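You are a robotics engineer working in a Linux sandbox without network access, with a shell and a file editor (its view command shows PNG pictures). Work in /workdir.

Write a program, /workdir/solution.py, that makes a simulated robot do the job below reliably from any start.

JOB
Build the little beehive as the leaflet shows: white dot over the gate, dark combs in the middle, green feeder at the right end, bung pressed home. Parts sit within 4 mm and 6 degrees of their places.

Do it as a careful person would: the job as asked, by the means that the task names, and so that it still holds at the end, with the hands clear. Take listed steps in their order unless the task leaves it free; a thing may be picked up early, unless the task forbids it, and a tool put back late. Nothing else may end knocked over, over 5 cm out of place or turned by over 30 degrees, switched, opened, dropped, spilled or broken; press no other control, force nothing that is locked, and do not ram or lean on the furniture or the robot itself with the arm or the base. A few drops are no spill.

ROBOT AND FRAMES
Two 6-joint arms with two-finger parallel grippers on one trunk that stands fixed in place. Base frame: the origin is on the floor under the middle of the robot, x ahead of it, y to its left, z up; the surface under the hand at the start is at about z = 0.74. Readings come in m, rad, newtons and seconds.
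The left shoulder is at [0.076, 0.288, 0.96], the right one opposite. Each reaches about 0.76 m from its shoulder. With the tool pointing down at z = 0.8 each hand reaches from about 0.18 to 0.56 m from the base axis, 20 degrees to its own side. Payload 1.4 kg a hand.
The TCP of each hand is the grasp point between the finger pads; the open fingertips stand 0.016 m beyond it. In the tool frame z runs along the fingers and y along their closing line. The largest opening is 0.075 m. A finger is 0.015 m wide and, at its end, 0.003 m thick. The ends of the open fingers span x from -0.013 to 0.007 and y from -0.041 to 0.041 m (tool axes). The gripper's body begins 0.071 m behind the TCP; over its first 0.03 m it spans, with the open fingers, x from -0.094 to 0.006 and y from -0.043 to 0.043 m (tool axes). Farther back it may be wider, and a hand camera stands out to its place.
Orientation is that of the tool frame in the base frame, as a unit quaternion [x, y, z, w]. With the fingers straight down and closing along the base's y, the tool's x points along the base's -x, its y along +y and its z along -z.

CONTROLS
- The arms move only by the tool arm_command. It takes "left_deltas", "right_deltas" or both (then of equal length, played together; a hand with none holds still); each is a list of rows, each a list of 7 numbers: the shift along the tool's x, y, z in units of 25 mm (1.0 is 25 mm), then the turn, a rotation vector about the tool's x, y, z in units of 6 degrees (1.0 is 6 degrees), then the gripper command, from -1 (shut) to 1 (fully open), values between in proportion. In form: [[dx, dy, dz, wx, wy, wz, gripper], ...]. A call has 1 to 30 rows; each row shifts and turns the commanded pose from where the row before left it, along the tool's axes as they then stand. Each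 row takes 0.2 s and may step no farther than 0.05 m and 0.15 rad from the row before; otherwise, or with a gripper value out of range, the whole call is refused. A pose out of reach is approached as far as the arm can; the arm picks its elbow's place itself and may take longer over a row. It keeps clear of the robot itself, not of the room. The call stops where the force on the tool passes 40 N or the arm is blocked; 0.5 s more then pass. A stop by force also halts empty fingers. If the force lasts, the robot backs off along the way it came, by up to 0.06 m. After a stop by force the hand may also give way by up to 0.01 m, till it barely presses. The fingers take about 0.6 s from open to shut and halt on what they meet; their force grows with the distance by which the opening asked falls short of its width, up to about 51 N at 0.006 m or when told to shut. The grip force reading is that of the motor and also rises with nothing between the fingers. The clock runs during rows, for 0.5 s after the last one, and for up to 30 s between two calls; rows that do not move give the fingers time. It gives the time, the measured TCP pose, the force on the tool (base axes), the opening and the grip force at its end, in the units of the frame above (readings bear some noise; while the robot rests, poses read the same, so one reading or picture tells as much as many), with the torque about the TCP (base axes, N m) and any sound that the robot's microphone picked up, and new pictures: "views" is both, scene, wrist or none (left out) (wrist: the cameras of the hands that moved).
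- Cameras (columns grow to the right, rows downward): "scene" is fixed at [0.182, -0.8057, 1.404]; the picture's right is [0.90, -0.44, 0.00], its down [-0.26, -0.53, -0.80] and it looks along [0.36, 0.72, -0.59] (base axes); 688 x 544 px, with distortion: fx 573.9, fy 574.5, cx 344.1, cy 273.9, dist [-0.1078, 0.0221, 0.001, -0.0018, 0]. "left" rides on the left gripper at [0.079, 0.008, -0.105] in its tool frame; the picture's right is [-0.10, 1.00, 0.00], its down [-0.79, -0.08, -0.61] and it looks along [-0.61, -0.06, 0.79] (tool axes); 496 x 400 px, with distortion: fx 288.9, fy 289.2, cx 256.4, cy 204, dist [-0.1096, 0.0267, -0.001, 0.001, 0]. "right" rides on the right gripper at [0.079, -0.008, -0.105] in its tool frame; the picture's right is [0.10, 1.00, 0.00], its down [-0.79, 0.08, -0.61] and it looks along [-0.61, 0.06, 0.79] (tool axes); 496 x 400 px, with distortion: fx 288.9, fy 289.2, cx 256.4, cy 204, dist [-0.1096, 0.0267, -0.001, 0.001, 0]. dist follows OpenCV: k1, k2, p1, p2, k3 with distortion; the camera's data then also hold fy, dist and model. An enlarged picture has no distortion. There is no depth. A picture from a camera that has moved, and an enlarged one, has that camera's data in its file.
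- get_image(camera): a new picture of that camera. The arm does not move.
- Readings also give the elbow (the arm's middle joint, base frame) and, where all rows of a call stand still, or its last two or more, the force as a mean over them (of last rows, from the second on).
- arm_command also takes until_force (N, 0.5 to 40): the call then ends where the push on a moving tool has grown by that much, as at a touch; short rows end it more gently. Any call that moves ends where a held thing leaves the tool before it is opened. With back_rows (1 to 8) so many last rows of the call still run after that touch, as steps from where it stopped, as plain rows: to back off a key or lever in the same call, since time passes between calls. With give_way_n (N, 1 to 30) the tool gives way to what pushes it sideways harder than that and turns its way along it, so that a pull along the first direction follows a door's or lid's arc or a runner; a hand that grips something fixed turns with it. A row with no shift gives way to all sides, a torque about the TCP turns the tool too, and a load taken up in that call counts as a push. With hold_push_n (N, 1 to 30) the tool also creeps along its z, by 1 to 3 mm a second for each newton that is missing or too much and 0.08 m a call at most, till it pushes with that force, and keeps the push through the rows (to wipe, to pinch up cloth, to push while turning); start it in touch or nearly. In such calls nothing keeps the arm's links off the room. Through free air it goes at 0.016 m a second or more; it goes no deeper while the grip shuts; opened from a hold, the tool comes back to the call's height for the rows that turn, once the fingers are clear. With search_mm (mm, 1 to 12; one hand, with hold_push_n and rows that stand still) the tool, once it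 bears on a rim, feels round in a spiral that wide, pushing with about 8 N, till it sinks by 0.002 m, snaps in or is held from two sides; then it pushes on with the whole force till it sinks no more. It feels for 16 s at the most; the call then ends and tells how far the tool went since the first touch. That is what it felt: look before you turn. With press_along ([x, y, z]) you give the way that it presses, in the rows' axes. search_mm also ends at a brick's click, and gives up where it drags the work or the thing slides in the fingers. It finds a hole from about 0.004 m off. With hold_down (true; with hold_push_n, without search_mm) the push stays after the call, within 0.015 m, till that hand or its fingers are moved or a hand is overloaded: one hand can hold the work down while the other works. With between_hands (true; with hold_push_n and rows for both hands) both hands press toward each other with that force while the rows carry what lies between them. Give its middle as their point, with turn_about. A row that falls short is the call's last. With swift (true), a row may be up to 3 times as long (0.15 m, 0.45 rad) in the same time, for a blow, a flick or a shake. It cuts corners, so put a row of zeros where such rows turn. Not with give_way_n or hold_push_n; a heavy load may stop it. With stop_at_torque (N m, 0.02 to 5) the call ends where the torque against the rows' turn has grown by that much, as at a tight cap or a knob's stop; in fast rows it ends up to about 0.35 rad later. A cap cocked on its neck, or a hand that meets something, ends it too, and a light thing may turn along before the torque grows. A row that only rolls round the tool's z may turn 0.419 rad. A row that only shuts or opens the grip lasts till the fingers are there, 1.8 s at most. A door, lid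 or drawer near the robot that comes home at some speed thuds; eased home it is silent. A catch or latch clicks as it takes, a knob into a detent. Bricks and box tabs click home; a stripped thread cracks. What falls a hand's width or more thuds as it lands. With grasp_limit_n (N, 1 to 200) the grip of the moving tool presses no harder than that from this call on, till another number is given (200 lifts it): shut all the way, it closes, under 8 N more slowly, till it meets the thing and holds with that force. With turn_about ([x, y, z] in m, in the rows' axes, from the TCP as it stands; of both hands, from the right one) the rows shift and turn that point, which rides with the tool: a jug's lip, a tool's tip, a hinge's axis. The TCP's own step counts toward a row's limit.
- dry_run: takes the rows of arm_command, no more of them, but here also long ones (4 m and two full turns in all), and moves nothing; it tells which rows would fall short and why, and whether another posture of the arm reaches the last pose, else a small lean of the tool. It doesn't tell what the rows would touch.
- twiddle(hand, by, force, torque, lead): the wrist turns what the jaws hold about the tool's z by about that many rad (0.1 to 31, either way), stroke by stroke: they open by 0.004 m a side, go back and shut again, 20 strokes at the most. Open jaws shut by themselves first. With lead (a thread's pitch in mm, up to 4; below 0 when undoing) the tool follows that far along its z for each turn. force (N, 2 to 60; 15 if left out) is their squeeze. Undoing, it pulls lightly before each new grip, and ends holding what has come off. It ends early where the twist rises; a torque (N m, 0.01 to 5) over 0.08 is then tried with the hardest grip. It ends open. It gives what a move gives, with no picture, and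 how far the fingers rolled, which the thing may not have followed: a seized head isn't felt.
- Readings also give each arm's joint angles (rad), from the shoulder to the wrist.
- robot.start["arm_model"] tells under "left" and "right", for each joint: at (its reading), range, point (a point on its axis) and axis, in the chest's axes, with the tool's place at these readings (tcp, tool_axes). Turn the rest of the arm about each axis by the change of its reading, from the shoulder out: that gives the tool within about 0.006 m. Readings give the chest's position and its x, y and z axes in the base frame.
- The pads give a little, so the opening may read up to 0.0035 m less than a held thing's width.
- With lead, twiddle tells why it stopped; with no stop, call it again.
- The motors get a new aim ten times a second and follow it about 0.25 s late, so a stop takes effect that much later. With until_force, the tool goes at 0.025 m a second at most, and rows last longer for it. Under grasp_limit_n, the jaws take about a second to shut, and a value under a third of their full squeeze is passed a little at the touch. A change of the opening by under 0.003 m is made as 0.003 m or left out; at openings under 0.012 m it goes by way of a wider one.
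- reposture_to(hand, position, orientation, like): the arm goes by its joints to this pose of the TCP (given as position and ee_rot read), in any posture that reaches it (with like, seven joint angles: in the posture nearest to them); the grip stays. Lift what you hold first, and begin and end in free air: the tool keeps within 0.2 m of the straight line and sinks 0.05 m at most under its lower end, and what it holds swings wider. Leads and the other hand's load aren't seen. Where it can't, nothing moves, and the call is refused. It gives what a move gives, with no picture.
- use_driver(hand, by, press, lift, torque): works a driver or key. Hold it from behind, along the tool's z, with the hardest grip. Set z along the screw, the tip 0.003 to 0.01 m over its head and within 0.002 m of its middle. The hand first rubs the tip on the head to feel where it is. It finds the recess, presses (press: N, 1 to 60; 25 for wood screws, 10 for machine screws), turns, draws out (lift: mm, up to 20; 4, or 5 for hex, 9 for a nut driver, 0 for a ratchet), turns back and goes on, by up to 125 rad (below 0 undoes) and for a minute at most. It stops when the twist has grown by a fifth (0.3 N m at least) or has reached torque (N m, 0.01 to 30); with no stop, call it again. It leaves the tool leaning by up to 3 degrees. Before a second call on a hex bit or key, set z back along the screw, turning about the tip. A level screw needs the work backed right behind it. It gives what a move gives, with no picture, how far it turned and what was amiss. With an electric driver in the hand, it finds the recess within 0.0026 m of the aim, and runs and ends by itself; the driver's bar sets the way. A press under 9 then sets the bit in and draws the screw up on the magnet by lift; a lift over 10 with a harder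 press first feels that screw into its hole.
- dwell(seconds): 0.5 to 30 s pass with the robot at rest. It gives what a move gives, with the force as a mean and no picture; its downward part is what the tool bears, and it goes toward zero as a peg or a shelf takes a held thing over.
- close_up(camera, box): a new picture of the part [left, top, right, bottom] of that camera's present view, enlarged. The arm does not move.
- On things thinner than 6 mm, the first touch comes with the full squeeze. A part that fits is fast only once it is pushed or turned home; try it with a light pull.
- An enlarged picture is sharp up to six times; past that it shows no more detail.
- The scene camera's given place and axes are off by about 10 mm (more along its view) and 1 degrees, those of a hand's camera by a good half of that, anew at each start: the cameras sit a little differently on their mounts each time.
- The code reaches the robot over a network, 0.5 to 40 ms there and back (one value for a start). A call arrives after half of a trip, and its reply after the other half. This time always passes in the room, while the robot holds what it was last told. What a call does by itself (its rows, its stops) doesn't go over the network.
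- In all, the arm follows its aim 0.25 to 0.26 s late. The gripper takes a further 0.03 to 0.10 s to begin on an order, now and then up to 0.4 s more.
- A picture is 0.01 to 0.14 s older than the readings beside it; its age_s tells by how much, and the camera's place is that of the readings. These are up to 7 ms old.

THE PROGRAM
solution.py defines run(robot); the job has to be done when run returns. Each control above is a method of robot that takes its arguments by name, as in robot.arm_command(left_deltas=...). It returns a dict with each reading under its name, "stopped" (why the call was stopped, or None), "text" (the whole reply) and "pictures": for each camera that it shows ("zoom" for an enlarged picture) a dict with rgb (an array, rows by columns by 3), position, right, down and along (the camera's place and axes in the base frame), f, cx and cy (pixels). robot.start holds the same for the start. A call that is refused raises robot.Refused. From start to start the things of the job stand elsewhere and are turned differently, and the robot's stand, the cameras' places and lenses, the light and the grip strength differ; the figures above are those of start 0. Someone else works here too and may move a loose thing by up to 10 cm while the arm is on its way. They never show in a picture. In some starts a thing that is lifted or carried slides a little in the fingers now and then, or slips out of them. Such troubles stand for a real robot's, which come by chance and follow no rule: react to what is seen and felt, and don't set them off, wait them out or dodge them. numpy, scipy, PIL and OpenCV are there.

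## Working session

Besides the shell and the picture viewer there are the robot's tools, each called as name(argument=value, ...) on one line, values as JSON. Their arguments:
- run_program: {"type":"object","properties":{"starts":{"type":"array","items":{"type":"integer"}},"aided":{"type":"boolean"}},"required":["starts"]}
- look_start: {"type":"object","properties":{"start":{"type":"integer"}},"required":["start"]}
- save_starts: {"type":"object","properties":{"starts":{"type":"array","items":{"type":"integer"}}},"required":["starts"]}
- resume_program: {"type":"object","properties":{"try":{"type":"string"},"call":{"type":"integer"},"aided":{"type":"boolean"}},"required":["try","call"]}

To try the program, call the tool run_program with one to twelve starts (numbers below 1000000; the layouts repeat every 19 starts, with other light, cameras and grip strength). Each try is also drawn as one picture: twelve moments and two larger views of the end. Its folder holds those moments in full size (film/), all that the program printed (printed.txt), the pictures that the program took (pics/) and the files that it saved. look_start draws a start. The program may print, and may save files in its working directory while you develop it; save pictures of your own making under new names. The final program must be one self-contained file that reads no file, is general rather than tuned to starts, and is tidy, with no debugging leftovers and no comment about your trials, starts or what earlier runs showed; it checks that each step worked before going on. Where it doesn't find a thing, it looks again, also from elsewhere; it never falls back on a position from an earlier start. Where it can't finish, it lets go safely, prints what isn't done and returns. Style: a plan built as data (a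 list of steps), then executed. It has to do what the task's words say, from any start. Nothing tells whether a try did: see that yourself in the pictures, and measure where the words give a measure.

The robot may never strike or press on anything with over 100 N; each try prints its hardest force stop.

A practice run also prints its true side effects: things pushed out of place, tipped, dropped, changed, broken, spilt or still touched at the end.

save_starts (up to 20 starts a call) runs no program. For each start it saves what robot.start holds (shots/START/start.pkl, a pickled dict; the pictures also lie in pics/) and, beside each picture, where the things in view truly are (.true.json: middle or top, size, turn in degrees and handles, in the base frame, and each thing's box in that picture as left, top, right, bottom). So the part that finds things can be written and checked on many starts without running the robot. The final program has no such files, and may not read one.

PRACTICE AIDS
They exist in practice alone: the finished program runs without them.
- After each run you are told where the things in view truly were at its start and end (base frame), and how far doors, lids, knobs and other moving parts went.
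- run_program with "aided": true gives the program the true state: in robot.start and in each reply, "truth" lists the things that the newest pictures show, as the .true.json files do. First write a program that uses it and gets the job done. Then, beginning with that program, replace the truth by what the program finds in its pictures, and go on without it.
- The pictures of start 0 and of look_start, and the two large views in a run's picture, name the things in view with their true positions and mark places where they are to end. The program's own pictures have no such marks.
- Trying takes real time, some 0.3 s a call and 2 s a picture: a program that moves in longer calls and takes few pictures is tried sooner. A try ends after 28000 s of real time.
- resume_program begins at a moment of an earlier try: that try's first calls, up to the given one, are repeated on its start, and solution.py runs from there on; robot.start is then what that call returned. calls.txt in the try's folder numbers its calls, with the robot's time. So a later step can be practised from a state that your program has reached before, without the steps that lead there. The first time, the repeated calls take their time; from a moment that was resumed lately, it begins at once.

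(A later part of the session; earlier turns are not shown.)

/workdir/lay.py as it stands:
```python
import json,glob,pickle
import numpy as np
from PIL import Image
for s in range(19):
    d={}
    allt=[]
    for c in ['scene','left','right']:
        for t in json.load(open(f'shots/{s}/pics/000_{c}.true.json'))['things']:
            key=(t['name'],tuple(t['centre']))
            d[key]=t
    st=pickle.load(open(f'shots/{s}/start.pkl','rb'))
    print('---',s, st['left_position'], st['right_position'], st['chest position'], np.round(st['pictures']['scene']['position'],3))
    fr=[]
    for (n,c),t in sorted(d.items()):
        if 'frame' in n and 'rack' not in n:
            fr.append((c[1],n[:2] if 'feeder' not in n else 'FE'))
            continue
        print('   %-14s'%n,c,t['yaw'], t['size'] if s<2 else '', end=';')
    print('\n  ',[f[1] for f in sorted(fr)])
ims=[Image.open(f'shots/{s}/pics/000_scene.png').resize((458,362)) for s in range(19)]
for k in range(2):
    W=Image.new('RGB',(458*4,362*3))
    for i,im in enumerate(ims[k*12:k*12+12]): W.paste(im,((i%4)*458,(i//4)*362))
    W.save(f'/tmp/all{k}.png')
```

View /tmp/all0.png

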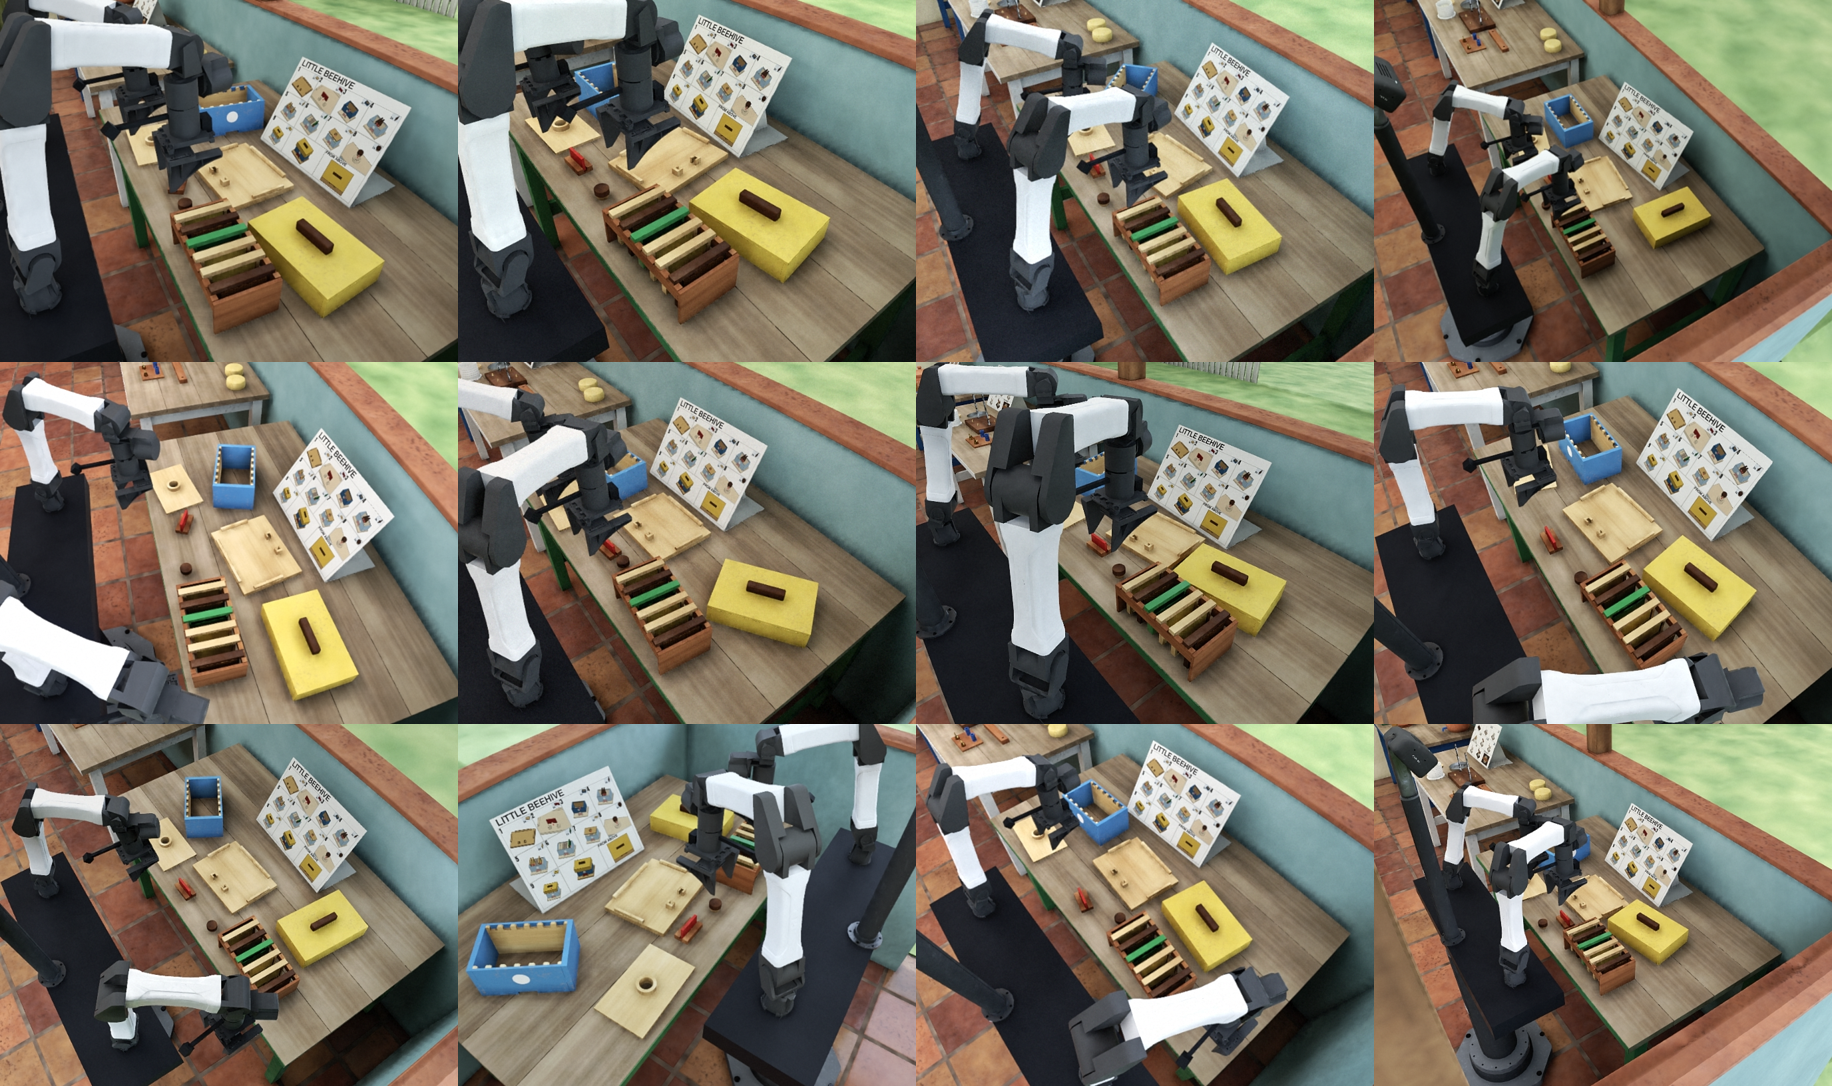

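View /tmp/all1.png

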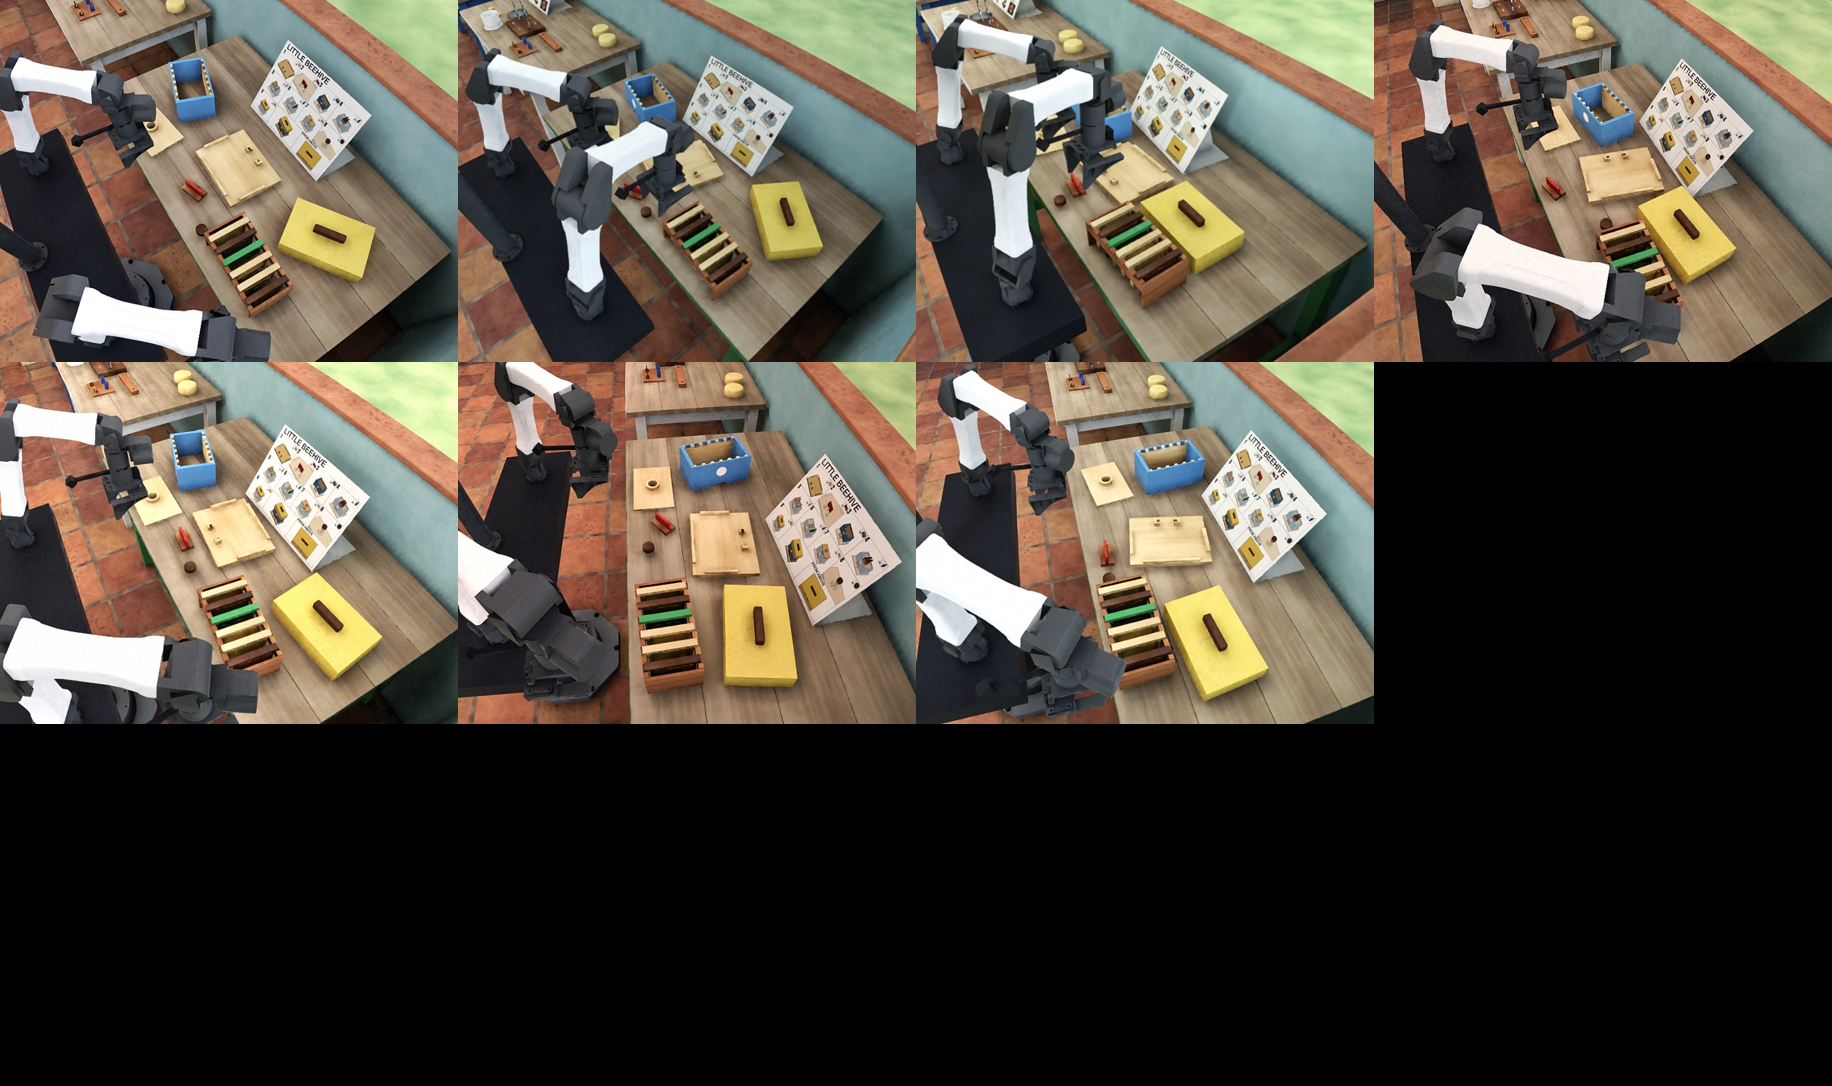

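```bash
cd /workdir; cat > solution.py <<'EOF'
import numpy as np, pickle, os, sys, time
from scipy.spatial.transform import Rotation as Ro
def run(robot):
    print(os.getcwd(), os.cpu_count(), sys.version, os.path.exists('/workdir/lay.py'))
    s = robot.start
    p0=np.array(s['left_position']); R0=Ro.from_quat(s['left_ee_rot'])
    def show(tag,r):
        p=np.array(r['left_position']); R=Ro.from_quat(r['left_ee_rot'])
        print(tag, 't',r['time_s'], 'd',np.round(R0.inv().apply(p-p0)*1000,1), 'rot',np.round(np.degrees((R0.inv()*R).as_rotvec()),2), 'F',r['left_wrist_force'], r['left_torque'], r['left_joint angles'], r['stopped'])
    def cmd(tag,rows,**k):
        t=time.time()
        r=robot.arm_command(left_deltas=rows, **k); show(tag,r); return r
    z=[0,0,0,0,0,0,1]
    r=cmd('zero',[z]); print(r.keys()); print(r['text'])
    cmd('zero',[z])
    cmd('x-100',[[-1,0,0,0,0,0,1]]*4)
    cmd('zero',[z]); cmd('zero',[z]*5)
    for i in range(8): cmd('x-1',[[-.04,0,0,0,0,0,1]])
    for i in range(12): cmd('x+1',[[.04,0,0,0,0,0,1]])
    cmd('y+100',[[0,1,0,0,0,0,1]]*4)
    for i in range(6): cmd('y+1',[[0,.04,0,0,0,0,1]])
    for i in range(12): cmd('y-1',[[0,-.04,0,0,0,0,1]])
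    cmd('z+50',[[0,0,1,0,0,0,1]]*2)
    for i in range(6): cmd('z+1',[[0,0,.04,0,0,0,1]])
    for i in range(12): cmd('z-1',[[0,0,-.04,0,0,0,1]])
    cmd('z-50',[[0,0,-1,0,0,0,1]]*2)
    cmd('ry',[[0,0,0,0,-1,0,1]]*6)
    cmd('x',[[-1,0,0,0,0,0,1]]*4)
    r=cmd('zero',[z],views='wrist'); print(r['text']); print({k:v for k,v in r['pictures']['left'].items() if k!='rgb'})
    r=robot.dry_run(left_deltas=[[-8,0,8,0,0,0,1]]); print(r)
    r=robot.get_image(camera='left'); print(r.keys(), r['text'])
    r=robot.dwell(seconds=1); print(r['text'])
EOF
```

```text
(no output)
```

run_program(starts=[0])

```text
start 0: the program ran to its end; ended at 56 s after 70 calls; force stops 0; side effects: none; picture: runs/003_start0/film.png
truly, at the start (base frame, m): hive floor middle [0.608, 0.014, 0.758], turned -86.0 degrees; entrance gate middle [0.429, 0.048, 0.765], turned -120.0 degrees; hive box middle [0.709, 0.323, 0.795], turned -7.0 degrees; foundation frame middle [0.411, -0.193, 0.797], turned -92.0 degrees; foundation frame middle [0.407, -0.316, 0.797], turned -92.0 degrees; comb frame middle [0.409, -0.234, 0.797], turned -92.0 degrees; comb frame middle [0.404, -0.398, 0.797], turned -92.0 degrees; foundation frame middle [0.405, -0.357, 0.797], turned -92.0 degrees; frame feeder middle [0.408, -0.275, 0.797], turned -92.0 degrees; crown board middle [0.431, 0.3, 0.752], turned -94.0 degrees; hive roof middle [0.608, -0.347, 0.785], turned -82.0 degrees; cork bung middle [0.41, -0.062, 0.755], turned -102.0 degrees; frame rack middle [0.407, -0.295, 0.789], turned -92.0 degrees; gate block middle [0.429, 0.048, 0.748], turned -120.0 degrees
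truly, at the end (base frame, m): hive floor middle [0.608, 0.014, 0.758], turned -86.0 degrees; entrance gate middle [0.429, 0.048, 0.765], turned -120.0 degrees; hive box middle [0.709, 0.323, 0.795], turned -7.0 degrees; foundation frame middle [0.411, -0.193, 0.797], turned -92.0 degrees; foundation frame middle [0.407, -0.316, 0.797], turned -92.0 degrees; comb frame middle [0.409, -0.234, 0.797], turned -92.0 degrees; comb frame middle [0.404, -0.398, 0.797], turned -92.0 degrees; foundation frame middle [0.405, -0.357, 0.797], turned -92.0 degrees; frame feeder middle [0.408, -0.275, 0.797], turned -92.0 degrees; crown board middle [0.431, 0.3, 0.752], turned -94.0 degrees; hive roof middle [0.608, -0.347, 0.785], turned -82.0 degrees; cork bung middle [0.41, -0.062, 0.755], turned -102.0 degrees; frame rack middle [0.407, -0.295, 0.789], turned -92.0 degrees; gate block middle [0.429, 0.048, 0.748], turned -120.0 degrees
 0.06] [0.337, 0.255, 0.0, 1.445, 0.812, 1.768, 0.271] None
time_s: 54.2
left_position: [0.4862, 0.1733, 1.0247]
left_ee_rot: [0.001, 0.947, -0.002, 0.322]
left_wrist_force: [-5.0, 2.0, -1.9]
left_mean force: [-4.56, 1.23, -2.54]
left_torque: [0.04, -0.05, 0.06]
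left_finger_gap: 0.075
left_gripper_force: 0.0
left_joint angles: [0.337, 0.255, 0.0, 1.445, 0.812, 1.768, 0.271]
left_elbow: [0.1421, 0.2711, 1.2149]
right_position: [0.334, -0.2091, 0.9793]
right_ee_rot: [-0.003, 1.0, 0.005, -0.003]
right_wrist_force: [-0.4, 0.5, 0.7]
right_mean force: [-0.04, -0.17, 0.04]
right_torque: [-0.01, 0.01, -0.01]
right_finger_gap: 0.075
right_gripper_force: 0.1
right_joint angles: [0.274, 0.225, 0.0, 1.578, 1.34, 1.56, 0.269]
right_elbow: [0.1359, -0.2792, 1.217]
left joints allow a turn about the tool's z of: [2.269, -1.745]
chest position: [0.0, 0.0001, 0.9603]
chest axes: [[1.0, 0.0, 0.0], [0.0, 1.0, 0.0], [0.0, 0.0, 1.0]]
{'position': array([0.3585, 0.1809, 1.0592]), 'right': array([0.0812, 0.9952, 0.0553]), 'down': array([ 0.2505, -0.0741,  0.9653]), 'along': array([ 0.9647, -0.0645, -0.2553]), 'f': 288.9, 'cx': 256.4, 'cy': 204.0, 'fy': 289.2, 'dist': array([-0.1096,  0.0267, -0.001 ,  0.001 ,  0.    ]), 'model': 'radial', 'age_s': 0.023}
{'stopped': None, 'text': "left hand would fall short: row 1 (row 1: the arm can't take that pose from this posture; short by 0.152 m and 0.0 rad; no clear posture reaches the last pose from here)", 'left hand would fall short': "row 1 (row 1: the arm can't take that pose from this posture; short by 0.152 m and 0.0 rad; no clear posture reaches the last pose from here)", 'pictures': {}}
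dict_keys(['stopped', 'text', 'taken', 'pictures']) taken
time_s: 55.9
left_position: [0.4863, 0.1733, 1.0248]
left_ee_rot: [0.001, 0.947, -0.002, 0.322]
left_wrist_force: [-4.6, 0.7, -3.7]
left_mean force: [-4.58, 1.26, -2.59]
left_torque: [0.02, -0.08, 0.04]
left_finger_gap: 0.075
left_gripper_force: 0.1
left_joint angles: [0.337, 0.255, 0.0, 1.445, 0.812, 1.768, 0.271]
left_elbow: [0.1421, 0.2711, 1.2149]
right_position: [0.334, -0.2091, 0.9793]
right_ee_rot: [-0.003, 1.0, 0.005, -0.003]
right_wrist_force: [0.0, -0.2, -0.4]
right_mean force: [0.19, -0.07, 0.21]
right_torque: [0.0, 0.0, -0.04]
right_finger_gap: 0.075
right_gripper_force: 0.0
right_joint angles: [0.274, 0.225, 0.0, 1.578, 1.34, 1.56, 0.269]
right_elbow: [0.1359, -0.2792, 1.217]
chest position: [0.0, 0.0001, 0.9603]
chest axes: [[1.0, 0.0, 0.0], [0.0, 1.0, 0.0], [0.0, 0.0, 1.0]]
```

```bash
cd /workdir; d=$(ls -d runs/* | tail -1); cat $d/printed.txt; head -5 $d/calls.txt
```

```text
/workdir/runs/003_start0 2 3.13.15 (main, Aug  5 2026, 12:25:43) [GCC 15.3.0] True
zero t 0.8 d [0. 0. 0.] rot [0. 0. 0.] F [-0.3, -0.3, 0.1] [-0.02, 0.02, 0.0] [0.625, 0.414, 0.0, 1.408, 1.319, 1.578, 0.613] None
dict_keys(['stopped', 'text', 'time_s', 'left_position', 'left_ee_rot', 'left_wrist_force', 'left_mean force', 'left_torque', 'left_finger_gap', 'left_gripper_force', 'left_joint angles', 'left_elbow', 'right_position', 'right_ee_rot', 'right_wrist_force', 'right_mean force', 'right_torque', 'right_finger_gap', 'right_gripper_force', 'right_joint angles', 'right_elbow', "left joints allow a turn about the tool's z of", 'chest position', 'chest axes', 'pictures'])
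time_s: 0.8
left_position: [0.3235, 0.0801, 0.9585]
left_ee_rot: [0.006, 1.0, 0.003, 0.002]
left_wrist_force: [-0.3, -0.3, 0.1]
left_mean force: [-0.08, -0.25, -0.07]
left_torque: [-0.02, 0.02, 0.0]
left_finger_gap: 0.075
left_gripper_force: 0.1
left_joint angles: [0.625, 0.414, 0.0, 1.408, 1.319, 1.578, 0.613]
left_elbow: [0.1619, 0.226, 1.2018]
right_position: [0.3339, -0.2092, 0.9793]
right_ee_rot: [-0.003, 1.0, 0.005, -0.003]
right_wrist_force: [1.0, -0.3, 0.8]
right_mean force: [-0.06, -0.19, 0.16]
right_torque: [0.04, 0.02, 0.01]
right_finger_gap: 0.075
right_gripper_force: 0.1
right_joint angles: [0.274, 0.225, 0.0, 1.578, 1.34, 1.56, 0.269]
right_elbow: [0.1359, -0.2792, 1.217]
left joints allow a turn about the tool's z of: [2.793, -1.396]
chest position: [0.0, 0.0001, 0.9603]
chest axes: [[1.0, 0.0, 0.0], [0.0, 1.0, 0.0], [0.0, 0.0, 1.0]]
zero t 1.5 d [0. 0. 0.] rot [0. 0. 0.] F [-0.1, -0.3, 0.2] [-0.01, 0.05, 0.0] [0.625, 0.414, 0.0, 1.408, 1.319, 1.578, 0.613] None
x-100 t 2.9 d [-90.1   0.   -2.9] rot [ 0.57 -1.03 -0.58] F [-6.3, 3.8, -3.5] [-0.02, -0.04, 0.09] [0.51, 0.768, 0.0, 0.833, 1.522, 1.578, 0.508] None
zero t 3.7 d [-89.6   0.5  -3. ] rot [ 0.45 -0.8  -0.46] F [-5.9, 3.0, -2.1] [0.0, -0.02, 0.03] [0.51, 0.768, 0.0, 0.833, 1.524, 1.578, 0.506] None
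zero t 5.2 d [-89.6   0.4  -3. ] rot [ 0.45 -0.8  -0.46] F [-5.8, 3.6, -2.6] [0.03, -0.06, 0.07] [0.51, 0.768, 0.0, 0.831, 1.524, 1.578, 0.506] None
x-1 t 6.0 d [-90.    0.8  -3.9] rot [ 0.45 -0.92 -0.35] F [-6.7, 3.9, -2.0] [-0.01, -0.02, 0.07] [0.51, 0.768, 0.0, 0.826, 1.527, 1.578, 0.504] None
x-1 t 6.7 d [-91.1   0.   -3.6] rot [ 0.57 -0.92 -0.35] F [-6.6, 3.5, -2.2] [0.02, -0.06, 0.05] [0.51, 0.777, 0.0, 0.815, 1.532, 1.578, 0.504] None
x-1 t 7.5 d [-91.    0.1  -3.5] rot [ 0.45 -0.8  -0.35] F [-7.0, 3.3, -2.2] [0.0, 0.01, 0.05] [0.51, 0.777, 0.0, 0.813, 1.532, 1.578, 0.504] None
x-1 t 8.2 d [-91.1   0.4  -3.4] rot [ 0.45 -1.03 -0.12] F [-4.9, 3.0, -2.3] [0.01, 0.02, 0.06] [0.51, 0.777, 0.0, 0.815, 1.532, 1.58, 0.499] None
x-1 t 9.1 d [-91.6   0.3  -2.3] rot [ 0.45 -0.92 -0.12] F [-6.9, 3.9, -2.3] [0.0, 0.0, 0.06] [0.51, 0.782, 0.0, 0.81, 1.532, 1.58, 0.499] None
x-1 t 9.8 d [-92.9   0.7  -2.7] rot [ 0.45 -1.03 -0.12] F [-6.9, 3.6, -2.6] [-0.02, -0.02, 0.05] [0.506, 0.784, 0.0, 0.805, 1.534, 1.58, 0.497] None
x-1 t 10.6 d [-92.9   0.7  -2.8] rot [ 0.45 -1.03 -0.12] F [-7.2, 2.7, -2.1] [-0.02, -0.02, 0.07] [0.506, 0.784, 0.0, 0.805, 1.534, 1.58, 0.497] None
x-1 t 11.3 d [-93.    0.7  -2.8] rot [ 0.45 -1.03 -0.12] F [-7.0, 4.0, -1.7] [0.0, 0.01, 0.05] [0.506, 0.784, 0.0, 0.805, 1.534, 1.58, 0.497] None
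x+1 t 12.0 d [-93.1   0.7  -2.8] rot [ 0.45 -1.03 -0.12] F [-6.4, 3.0, -2.3] [-0.01, -0.01, 0.04] [0.506, 0.784, 0.0, 0.803, 1.534, 1.58, 0.497] None
x+1 t 12.8 d [-92.9   0.7  -2.7] rot [ 0.45 -1.03 -0.12] F [-4.7, 3.1, -2.4] [-0.02, -0.03, -0.01] [0.506, 0.784, 0.0, 0.805, 1.532, 1.58, 0.497] None
x+1 t 13.6 d [-92.8   0.8  -2.6] rot [ 0.57 -1.03 -0.12] F [-1.0, 0.3, 0.9] [0.02, -0.01, -0.01] [0.506, 0.78, 0.0, 0.81, 1.531, 1.58, 0.497] None
x+1 t 14.4 d [-92.1   1.2  -1.6] rot [ 0.45 -0.92 -0.23] F [2.1, -1.1, 1.7] [0.05, 0.0, 0.01] [0.506, 0.778, 0.0, 0.819, 1.527, 1.58, 0.497] None
x+1 t 15.1 d [-91.6   1.   -0.4] rot [ 0.34 -0.8  -0.12] F [2.1, -1.0, 1.5] [0.01, 0.04, -0.01] [0.508, 0.778, 0.0, 0.826, 1.524, 1.58, 0.497] None
x+1 t 15.9 d [-89.6   2.1   3.7] rot [-0.   -0.23 -0.12] F [3.5, -1.8, 1.6] [0.02, 0.02, 0.01] [0.508, 0.777, 0.0, 0.845, 1.515, 1.58, 0.497] None
x+1 t 16.6 d [-89.7   2.    3.8] rot [-0.   -0.34 -0.12] F [4.0, -1.8, 1.3] [0.01, 0.02, -0.01] [0.508, 0.777, 0.0, 0.846, 1.515, 1.58, 0.497] None
x+1 t 17.4 d [-88.6   1.7   5.6] rot [-0.11  0.    0.  ] F [3.7, -2.4, 1.5] [0.01, 0.06, -0.02] [0.51, 0.775, 0.0, 0.857, 1.51, 1.58, 0.497] None
x+1 t 18.1 d [-87.6   2.1   7.2] rot [-0.11  0.23  0.  ] F [5.2, -2.5, 2.8] [0.05, 0.01, -0.03] [0.51, 0.773, 0.0, 0.866, 1.506, 1.58, 0.497] None
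x+1 t 18.8 d [-86.3   2.6  10.2] rot [-0.34  0.46  0.  ] F [5.2, -3.0, 2.0] [-0.03, 0.02, -0.04] [0.51, 0.771, 0.0, 0.881, 1.499, 1.58, 0.497] None
x+1 t 19.6 d [-85.3   3.1  12.4] rot [-0.45  0.8   0.  ] F [6.7, -3.3, 1.4] [0.02, 0.03, 0.02] [0.51, 0.77, 0.0, 0.894, 1.494, 1.58, 0.497] None
x+1 t 20.3 d [-84.4   3.1  12.1] rot [-0.45  0.69  0.12] F [7.3, -3.1, 1.8] [0.01, 0.05, -0.06] [0.511, 0.763, 0.0, 0.904, 1.489, 1.58, 0.497] None
y+100 t 21.7 d [-83.2 101.6  10.2] rot [-0.46  0.81 -1.26] F [5.2, -1.2, 1.7] [-0.02, 0.05, 0.03] [0.298, 0.564, 0.0, 1.225, 1.368, 1.581, 0.309] None
y+1 t 22.4 d [-84.7 102.6  10.6] rot [-0.34  0.58 -0.57] F [5.4, -1.3, 1.4] [0.03, 0.02, 0.03] [0.297, 0.564, 0.0, 1.225, 1.361, 1.581, 0.295] None
y+1 t 23.2 d [-84.9 103.3  10.4] rot [-0.34  0.58 -0.57] F [6.1, -1.3, 1.6] [0.04, -0.01, 0.02] [0.295, 0.562, 0.0, 1.225, 1.361, 1.581, 0.293] None
y+1 t 23.9 d [-84.4 103.9  10.5] rot [-0.34  0.58 -0.34] F [5.3, -2.4, 1.0] [0.04, -0.04, 0.05] [0.293, 0.56, 0.0, 1.23, 1.361, 1.581, 0.29] None
y+1 t 24.7 d [-83.9 104.2  10.9] rot [-0.34  0.69 -0.34] F [5.5, -2.0, 1.6] [0.04, 0.04, 0.04] [0.293, 0.559, 0.0, 1.234, 1.36, 1.581, 0.288] None
y+1 t 25.4 d [-84.1 104.9  10.7] rot [-0.34  0.58 -0.34] F [4.5, -1.9, 0.1] [0.04, -0.02, 0.03] [0.291, 0.559, 0.0, 1.232, 1.36, 1.581, 0.286] None
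y+1 t 26.1 d [-84.3 105.9  10.6] rot [-0.34  0.58 -0.34] F [6.2, -1.3, 1.2] [0.02, 0.03, 0.0] [0.29, 0.557, 0.0, 1.234, 1.36, 1.581, 0.284] None
y-1 t 26.9 d [-84.2 105.9  10.5] rot [-0.34  0.58 -0.34] F [5.7, -1.9, 0.4] [0.03, -0.02, 0.06] [0.29, 0.557, 0.0, 1.234, 1.36, 1.581, 0.283] None
y-1 t 27.6 d [-84.2 105.8  10.5] rot [-0.34  0.58 -0.34] F [4.5, -1.0, 0.4] [0.05, 0.01, 0.01] [0.29, 0.557, 0.0, 1.234, 1.36, 1.581, 0.284] None
y-1 t 28.4 d [-84.  105.4  10.5] rot [-0.34  0.58 -0.23] F [5.7, -2.2, 1.4] [0.07, 0.05, -0.02] [0.291, 0.557, 0.0, 1.234, 1.36, 1.581, 0.284] None
y-1 t 29.1 d [-84.  105.   10.6] rot [-0.34  0.58 -0.23] F [4.0, -0.8, 0.3] [0.04, 0.03, 0.02] [0.291, 0.557, 0.0, 1.234, 1.36, 1.581, 0.284] None
y-1 t 29.9 d [-84.  104.5  10.4] rot [-0.34  0.58 -0.23] F [2.5, -0.7, 0.6] [0.01, 0.01, 0.0] [0.293, 0.557, 0.0, 1.234, 1.36, 1.581, 0.284] None
y-1 t 30.6 d [-83.9 104.2  10.3] rot [-0.34  0.58 -0.11] F [2.0, -0.9, -0.4] [0.06, 0.02, -0.01] [0.295, 0.557, 0.0, 1.234, 1.36, 1.581, 0.284] None
y-1 t 31.4 d [-83.8 104.   10.3] rot [-0.34  0.58 -0.11] F [3.1, -0.7, 0.6] [0.01, 0.0, -0.01] [0.295, 0.557, 0.0, 1.234, 1.36, 1.581, 0.284] None
y-1 t 32.1 d [-83.2 103.   10.4] rot [-0.34  0.57  0.  ] F [2.6, -0.8, 0.3] [0.04, 0.01, -0.02] [0.298, 0.557, 0.0, 1.234, 1.36, 1.581, 0.284] None
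y-1 t 32.9 d [-83.2 101.7  10. ] rot [-0.34  0.57  0.12] F [1.6, 0.4, -0.7] [0.01, 0.01, -0.08] [0.3, 0.557, 0.0, 1.234, 1.36, 1.581, 0.286] None
y-1 t 33.6 d [-83.2 101.6   9.9] rot [-0.34  0.57  0.12] F [0.9, 0.9, -0.3] [0.02, 0.02, -0.05] [0.3, 0.557, 0.0, 1.232, 1.36, 1.581, 0.288] None
y-1 t 34.3 d [-82.7 100.   10.1] rot [-0.34  0.57  0.12] F [1.6, 0.0, -1.5] [-0.03, -0.01, -0.09] [0.305, 0.557, 0.0, 1.232, 1.36, 1.581, 0.29] None
y-1 t 35.1 d [-82.1  98.5  10. ] rot [-0.34  0.57  0.23] F [-1.7, 0.8, -1.8] [0.03, -0.03, 0.0] [0.309, 0.557, 0.0, 1.232, 1.361, 1.581, 0.293] None
z+50 t 36.0 d [-80.9  98.2  48.9] rot [-0.11  0.    0.11] F [1.0, -0.8, 1.7] [0.02, 0.04, -0.03] [0.309, 0.553, 0.0, 1.391, 1.197, 1.581, 0.295] None
z+1 t 36.8 d [-85.7  96.9  49.8] rot [ 0.11 -1.03  0.11] F [1.2, -0.2, 0.9] [0.03, 0.05, -0.05] [0.309, 0.553, 0.0, 1.391, 1.176, 1.581, 0.295] None
z+1 t 37.5 d [-86.1  96.5  50.4] rot [ 0.11 -1.15  0.11] F [1.3, 0.2, 1.5] [0.05, 0.05, 0.02] [0.309, 0.553, 0.0, 1.393, 1.171, 1.581, 0.295] None
z+1 t 38.3 d [-86.1  96.6  51.2] rot [ 0.11 -1.15  0.11] F [1.1, -0.8, 0.8] [0.07, 0.02, -0.01] [0.309, 0.553, 0.0, 1.396, 1.169, 1.581, 0.295] None
z+1 t 39.0 d [-86.6  96.5  51.4] rot [ 0.22 -1.26  0.11] F [1.6, -0.4, 1.8] [0.01, 0.05, -0.01] [0.309, 0.553, 0.0, 1.396, 1.166, 1.581, 0.295] None
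z+1 t 39.8 d [-86.4  96.5  52.7] rot [ 0.22 -1.26  0.11] F [1.3, -0.7, 1.7] [0.04, 0.02, -0.05] [0.309, 0.553, 0.0, 1.401, 1.161, 1.581, 0.295] None
z+1 t 40.5 d [-87.1  96.2  52.7] rot [ 0.22 -1.49  0.11] F [1.1, 0.2, 1.1] [0.04, -0.01, -0.04] [0.311, 0.555, 0.0, 1.401, 1.159, 1.581, 0.295] None
z-1 t 41.2 d [-87.3  96.1  52.9] rot [ 0.22 -1.49  0.11] F [1.2, 0.6, 1.1] [0.02, 0.01, -0.01] [0.311, 0.555, 0.0, 1.401, 1.157, 1.581, 0.295] None
z-1 t 42.0 d [-87.3  96.1  52.9] rot [ 0.22 -1.49  0.11] F [-1.1, 0.4, 0.9] [0.02, 0.0, -0.01] [0.311, 0.555, 0.0, 1.401, 1.157, 1.581, 0.295] None
z-1 t 42.7 d [-87.2  96.2  52.9] rot [ 0.22 -1.49  0.11] F [-0.6, 0.7, 0.9] [-0.01, -0.01, -0.01] [0.311, 0.555, 0.0, 1.401, 1.157, 1.581, 0.295] None
z-1 t 43.5 d [-87.2  96.2  52.9] rot [ 0.22 -1.49  0.11] F [-0.7, 0.5, 0.6] [0.02, -0.01, -0.02] [0.311, 0.555, 0.0, 1.401, 1.157, 1.581, 0.295] None
z-1 t 44.2 d [-87.2  96.2  52.9] rot [ 0.22 -1.49  0.11] F [-0.5, 0.8, -0.8] [-0.01, -0.03, -0.01] [0.311, 0.555, 0.0, 1.401, 1.157, 1.581, 0.295] None
z-1 t 45.0 d [-86.6  96.3  52.8] rot [ 0.22 -1.26  0.11] F [-2.4, 0.2, 0.7] [0.03, -0.03, -0.06] [0.311, 0.555, 0.0, 1.401, 1.161, 1.581, 0.295] None
z-1 t 45.7 d [-85.6  96.6  52.6] rot [ 0.11 -1.03  0.11] F [-2.4, 1.1, -1.5] [0.03, -0.05, -0.04] [0.311, 0.555, 0.0, 1.401, 1.164, 1.581, 0.295] None
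z-1 t 46.5 d [-84.6  96.7  52.5] rot [-0.   -0.8   0.23] F [-2.5, 1.0, 0.2] [0.02, -0.05, -0.05] [0.311, 0.555, 0.0, 1.401, 1.169, 1.581, 0.295] None
z-1 t 47.2 d [-83.7  97.5  52.1] rot [-0.   -0.57  0.11] F [-3.3, 1.1, -1.7] [0.0, -0.05, -0.02] [0.309, 0.555, 0.0, 1.4, 1.175, 1.581, 0.295] None
z-1 t 48.0 d [-83.4  97.6  52. ] rot [-0.   -0.57  0.11] F [-2.8, 1.5, -1.5] [0.01, -0.05, -0.05] [0.309, 0.555, 0.0, 1.4, 1.176, 1.581, 0.295] None
z-1 t 48.7 d [-82.5  97.7  51.8] rot [-0.   -0.23  0.11] F [-3.0, 1.2, -1.8] [0.04, -0.05, -0.01] [0.309, 0.555, 0.0, 1.4, 1.18, 1.581, 0.295] None
z-1 t 49.4 d [-82.6  97.8  51. ] rot [-0.   -0.23  0.11] F [-3.5, 1.5, -1.5] [-0.04, 0.0, -0.06] [0.309, 0.555, 0.0, 1.396, 1.183, 1.581, 0.295] None
z-50 t 50.4 d [-88.7  96.4   5.7] rot [ 0.11 -1.03  0.11] F [-1.4, 0.3, -1.6] [0.0, -0.01, -0.01] [0.309, 0.559, 0.0, 1.208, 1.356, 1.581, 0.295] None
ry t 52.1 d [-78.1  97.    3.5] rot [  0.25 -33.74   0.63] F [2.9, -1.1, 0.8] [0.02, 0.1, -0.04] [0.408, 0.017, 0.0, 1.963, 0.606, 1.787, 0.323] None
x t 53.5 d [-166.6   94.4  -68.6] rot [  0.8  -38.78  -1.13] F [-3.7, 1.1, -1.3] [-0.01, -0.03, 0.04] [0.337, 0.253, 0.0, 1.445, 0.787, 1.772, 0.274] None
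zero t 54.2 d [-161.8   95.5  -65. ] rot [  0.34 -37.33  -0.66] F [-5.0, 2.0, -1.9] [0.04, -0.05, 0.06] [0.337, 0.255, 0.0, 1.445, 0.812, 1.768, 0.271] None
time_s: 54.2
left_position: [0.4862, 0.1733, 1.0247]
left_ee_rot: [0.001, 0.947, -0.002, 0.322]
left_wrist_force: [-5.0, 2.0, -1.9]
left_mean force: [-4.56, 1.23, -2.54]
left_torque: [0.04, -0.05, 0.06]
left_finger_gap: 0.075
left_gripper_force: 0.0
left_joint angles: [0.337, 0.255, 0.0, 1.445, 0.812, 1.768, 0.271]
left_elbow: [0.1421, 0.2711, 1.2149]
right_position: [0.334, -0.2091, 0.9793]
right_ee_rot: [-0.003, 1.0, 0.005, -0.003]
right_wrist_force: [-0.4, 0.5, 0.7]
right_mean force: [-0.04, -0.17, 0.04]
right_torque: [-0.01, 0.01, -0.01]
right_finger_gap: 0.075
right_gripper_force: 0.1
right_joint angles: [0.274, 0.225, 0.0, 1.578, 1.34, 1.56, 0.269]
right_elbow: [0.1359, -0.2792, 1.217]
left joints allow a turn about the tool's z of: [2.269, -1.745]
chest position: [0.0, 0.0001, 0.9603]
chest axes: [[1.0, 0.0, 0.0], [0.0, 1.0, 0.0], [0.0, 0.0, 1.0]]
{'position': array([0.3585, 0.1809, 1.0592]), 'right': array([0.0812, 0.9952, 0.0553]), 'down': array([ 0.2505, -0.0741,  0.9653]), 'along': array([ 0.9647, -0.0645, -0.2553]), 'f': 288.9, 'cx': 256.4, 'cy': 204.0, 'fy': 289.2, 'dist': array([-0.1096,  0.0267, -0.001 ,  0.001 ,  0.    ]), 'model': 'radial', 'age_s': 0.023}
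{'stopped': None, 'text': "left hand would fall short: row 1 (row 1: the arm can't take that pose from this posture; short by 0.152 m and 0.0 rad; no clear posture reaches the last pose from here)", 'left hand would fall short': "row 1 (row 1: the arm can't take that pose from this posture; short by 0.152 m and 0.0 rad; no clear posture reaches the last pose from here)", 'pictures': {}}
dict_keys(['stopped', 'text', 'taken', 'pictures']) taken
time_s: 55.9
left_position: [0.4863, 0.1733, 1.0248]
left_ee_rot: [0.001, 0.947, -0.002, 0.322]
left_wrist_force: [-4.6, 0.7, -3.7]
left_mean force: [-4.58, 1.26, -2.59]
left_torque: [0.02, -0.08, 0.04]
left_finger_gap: 0.075
left_gripper_force: 0.1
left_joint angles: [0.337, 0.255, 0.0, 1.445, 0.812, 1.768, 0.271]
left_elbow: [0.1421, 0.2711, 1.2149]
right_position: [0.334, -0.2091, 0.9793]
right_ee_rot: [-0.003, 1.0, 0.005, -0.003]
right_wrist_force: [0.0, -0.2, -0.4]
right_mean force: [0.19, -0.07, 0.21]
right_torque: [0.0, 0.0, -0.04]
right_finger_gap: 0.075
right_gripper_force: 0.0
right_joint angles: [0.274, 0.225, 0.0, 1.578, 1.34, 1.56, 0.269]
right_elbow: [0.1359, -0.2792, 1.217]
chest position: [0.0, 0.0001, 0.9603]
chest axes: [[1.0, 0.0, 0.0], [0.0, 1.0, 0.0], [0.0, 0.0, 1.0]]
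1 0.8 s arm_command
2 1.5 s arm_command
3 2.9 s arm_command
4 3.7 s arm_command
5 5.2 s arm_command
```

```bash
mkdir -p /workdir/dev && cd /workdir/dev; cat > fitkin.py <<'EOF'
import pickle, numpy as np
from scipy.spatial.transform import Rotation as Ro
from scipy.optimize import least_squares
D=[]
for s in range(19):
    st=pickle.load(open(f'../shots/{s}/start.pkl','rb'))
    for h,sg in (('left',-1),('right',1)):
        m=st['arm_model'][h]; q=np.array(m['at'])
        a=np.array([sg*q[0],q[1],q[3],q[4],sg*(q[5]-np.pi/2),sg*q[6]])
        D.append((sg,a,np.array(m['tcp']),np.array(m['tool_axes']).T,np.array(m['point']),st['pictures'][h],np.array(st[h+'_position'])))
def fk(a,sg,P):
    r,l1,l2,o,l3,tx,tz,ty=P
    Rz=Ro.from_euler('z',a[0]).as_matrix()
    d=lambda t:np.array([np.sin(t),0,np.cos(t)])
    w=np.array([r,0,0])+l1*d(a[1])+l2*d(a[1]+a[2]-o)+l3*d(a[1]+a[2]+a[3])
    R=Rz@Ro.from_euler('YXZ',[a[1]+a[2]+a[3],a[4],a[5]]).as_matrix()
    return np.array([.06,-.3*sg,0])+Rz@w+R@[tx,ty*sg,tz],R
P0=[.02,.264,.2522,.2402,.074,.0435,.1665,0]
f=lambda P:np.concatenate([np.r_[fk(a,sg,P)[0]-t] for sg,a,t,R,_,_,_ in D])
print(np.abs(f(P0)).max(), max(np.abs(fk(a,sg,P0)[1]-R).max() for sg,a,t,R,_,_,_ in D))
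s=least_squares(lambda P:np.r_[f(P),0.02*(P-P0)],P0); print(np.round(s.x,5), np.abs(f(s.x)).max())
for sg,a,t,R,pt,pic,pos in D[:8]:
    Rc=np.c_[pic['right'],pic['down'],pic['along']]
    print(sg,np.round(np.linalg.norm(np.diff(pt,axis=0),axis=1),4),np.round(R.T@(pic['position']-pos),4),np.round(Ro.from_matrix(R.T@Rc).as_rotvec(),4),pic['f'],pic['cx'],pic['cy'],pic['dist'], np.round(pos-t,4))
for s in range(19):
    st=pickle.load(open(f'../shots/{s}/start.pkl','rb')); p=st['pictures']
    print(s,[(p[c]['f'],p[c]['rgb'].shape[:2]) for c in p], np.round(p['scene']['along'],2))
EOF
python3 fitkin.py
```

```text
0.0005291966571606133 0.00018733356762412785
[ 0.0199   0.26401  0.25238  0.23987  0.0744   0.04403  0.16583 -0.     ] 9.825689760717404e-05
-1 [0.0455 0.     0.264  0.2522 0.0839 0.053 ] [ 0.0802  0.0068 -0.1046] [-0.4963 -0.5468  1.6027] 288.9 256.4 204.0 [-0.1096  0.0267 -0.001   0.001   0.    ] [0.     0.     0.9601]
1 [0.0455 0.     0.264  0.2523 0.0839 0.053 ] [ 0.0788 -0.0079 -0.1047] [-0.5334 -0.483   1.4162] 288.9 256.4 204.0 [-0.1096  0.0267 -0.001   0.001   0.    ] [ 0.0e+00 -1.0e-04  9.6e-01]
-1 [0.0455 0.     0.2641 0.2522 0.0839 0.053 ] [ 0.0798  0.0085 -0.1046] [-0.4974 -0.5478  1.5996] 288.9 256.4 204.0 [-0.1096  0.0267 -0.001   0.001   0.    ] [-1.0e-04  0.0e+00  9.6e-01]
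1 [0.0455 0.     0.264  0.2523 0.0839 0.053 ] [ 0.0792 -0.0083 -0.1046] [-0.5343 -0.4845  1.4134] 288.9 256.4 204.0 [-0.1096  0.0267 -0.001   0.001   0.    ] [-2.000e-04  0.000e+00  9.601e-01]
-1 [0.0455 0.     0.2641 0.2522 0.0839 0.053 ] [ 0.0792  0.0088 -0.1046] [-0.4967 -0.5473  1.6009] 288.9 256.4 204.0 [-0.1096  0.0267 -0.001   0.001   0.    ] [1.000e-04 0.000e+00 9.601e-01]
1 [0.0455 0.     0.264  0.2522 0.0839 0.053 ] [ 0.08   -0.008  -0.1046] [-0.5335 -0.4833  1.4148] 288.9 256.4 204.0 [-0.1096  0.0267 -0.001   0.001   0.    ] [1.0e-04 0.0e+00 9.6e-01]
-1 [0.0455 0.     0.264  0.2522 0.0839 0.053 ] [ 0.0803  0.0086 -0.1047] [-0.4969 -0.5466  1.6016] 288.9 256.4 204.0 [-0.1096  0.0267 -0.001   0.001   0.    ] [0.     0.     0.9599]
1 [0.0455 0.     0.2639 0.2522 0.0839 0.053 ] [ 0.0793 -0.0083 -0.1048] [-0.534  -0.4829  1.4151] 288.9 256.4 204.0 [-0.1096  0.0267 -0.001   0.001   0.    ] [-2.0e-04  0.0e+00  9.6e-01]
0 [(573.9, (544, 688)), (288.9, (400, 496)), (288.9, (400, 496))] [ 0.36  0.72 -0.6 ]
1 [(623.7, (544, 688)), (288.9, (400, 496)), (288.9, (400, 496))] [ 0.46  0.62 -0.63]
2 [(660.1, (544, 688)), (288.9, (400, 496)), (288.9, (400, 496))] [ 0.37  0.65 -0.67]
3 [(660.1, (544, 688)), (288.9, (400, 496)), (288.9, (400, 496))] [ 0.32  0.58 -0.75]
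4 [(531.5, (544, 688)), (288.9, (400, 496)), (288.9, (400, 496))] [ 0.17  0.58 -0.8 ]
5 [(585.2, (544, 688)), (288.9, (400, 496)), (288.9, (400, 496))] [ 0.43  0.57 -0.7 ]
6 [(512.4, (544, 688)), (288.9, (400, 496)), (288.9, (400, 496))] [ 0.5   0.61 -0.61]
7 [(563.9, (544, 688)), (288.9, (400, 496)), (288.9, (400, 496))] [ 0.31  0.51 -0.81]
8 [(625.9, (544, 688)), (288.9, (400, 496)), (288.9, (400, 496))] [ 0.28  0.42 -0.86]
9 [(595.3, (544, 688)), (288.9, (400, 496)), (288.9, (400, 496))] [ 0.38 -0.57 -0.73]
10 [(494.0, (544, 688)), (288.9, (400, 496)), (288.9, (400, 496))] [ 0.32  0.4  -0.86]
11 [(660.1, (544, 688)), (288.9, (400, 496)), (288.9, (400, 496))] [ 0.42  0.65 -0.63]
12 [(509.9, (544, 688)), (288.9, (400, 496)), (288.9, (400, 496))] [ 0.27  0.43 -0.86]
13 [(492.0, (544, 688)), (288.9, (400, 496)), (288.9, (400, 496))] [ 0.4   0.48 -0.78]
14 [(660.1, (544, 688)), (288.9, (400, 496)), (288.9, (400, 496))] [ 0.4   0.65 -0.64]
15 [(498.4, (544, 688)), (288.9, (400, 496)), (288.9, (400, 496))] [ 0.27  0.56 -0.78]
16 [(543.1, (544, 688)), (288.9, (400, 496)), (288.9, (400, 496))] [ 0.31  0.56 -0.77]
17 [(526.7, (544, 688)), (288.9, (400, 496)), (288.9, (400, 496))] [ 0.08  0.64 -0.77]
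18 [(511.6, (544, 688)), (288.9, (400, 496)), (288.9, (400, 496))] [ 0.18  0.64 -0.75]
```

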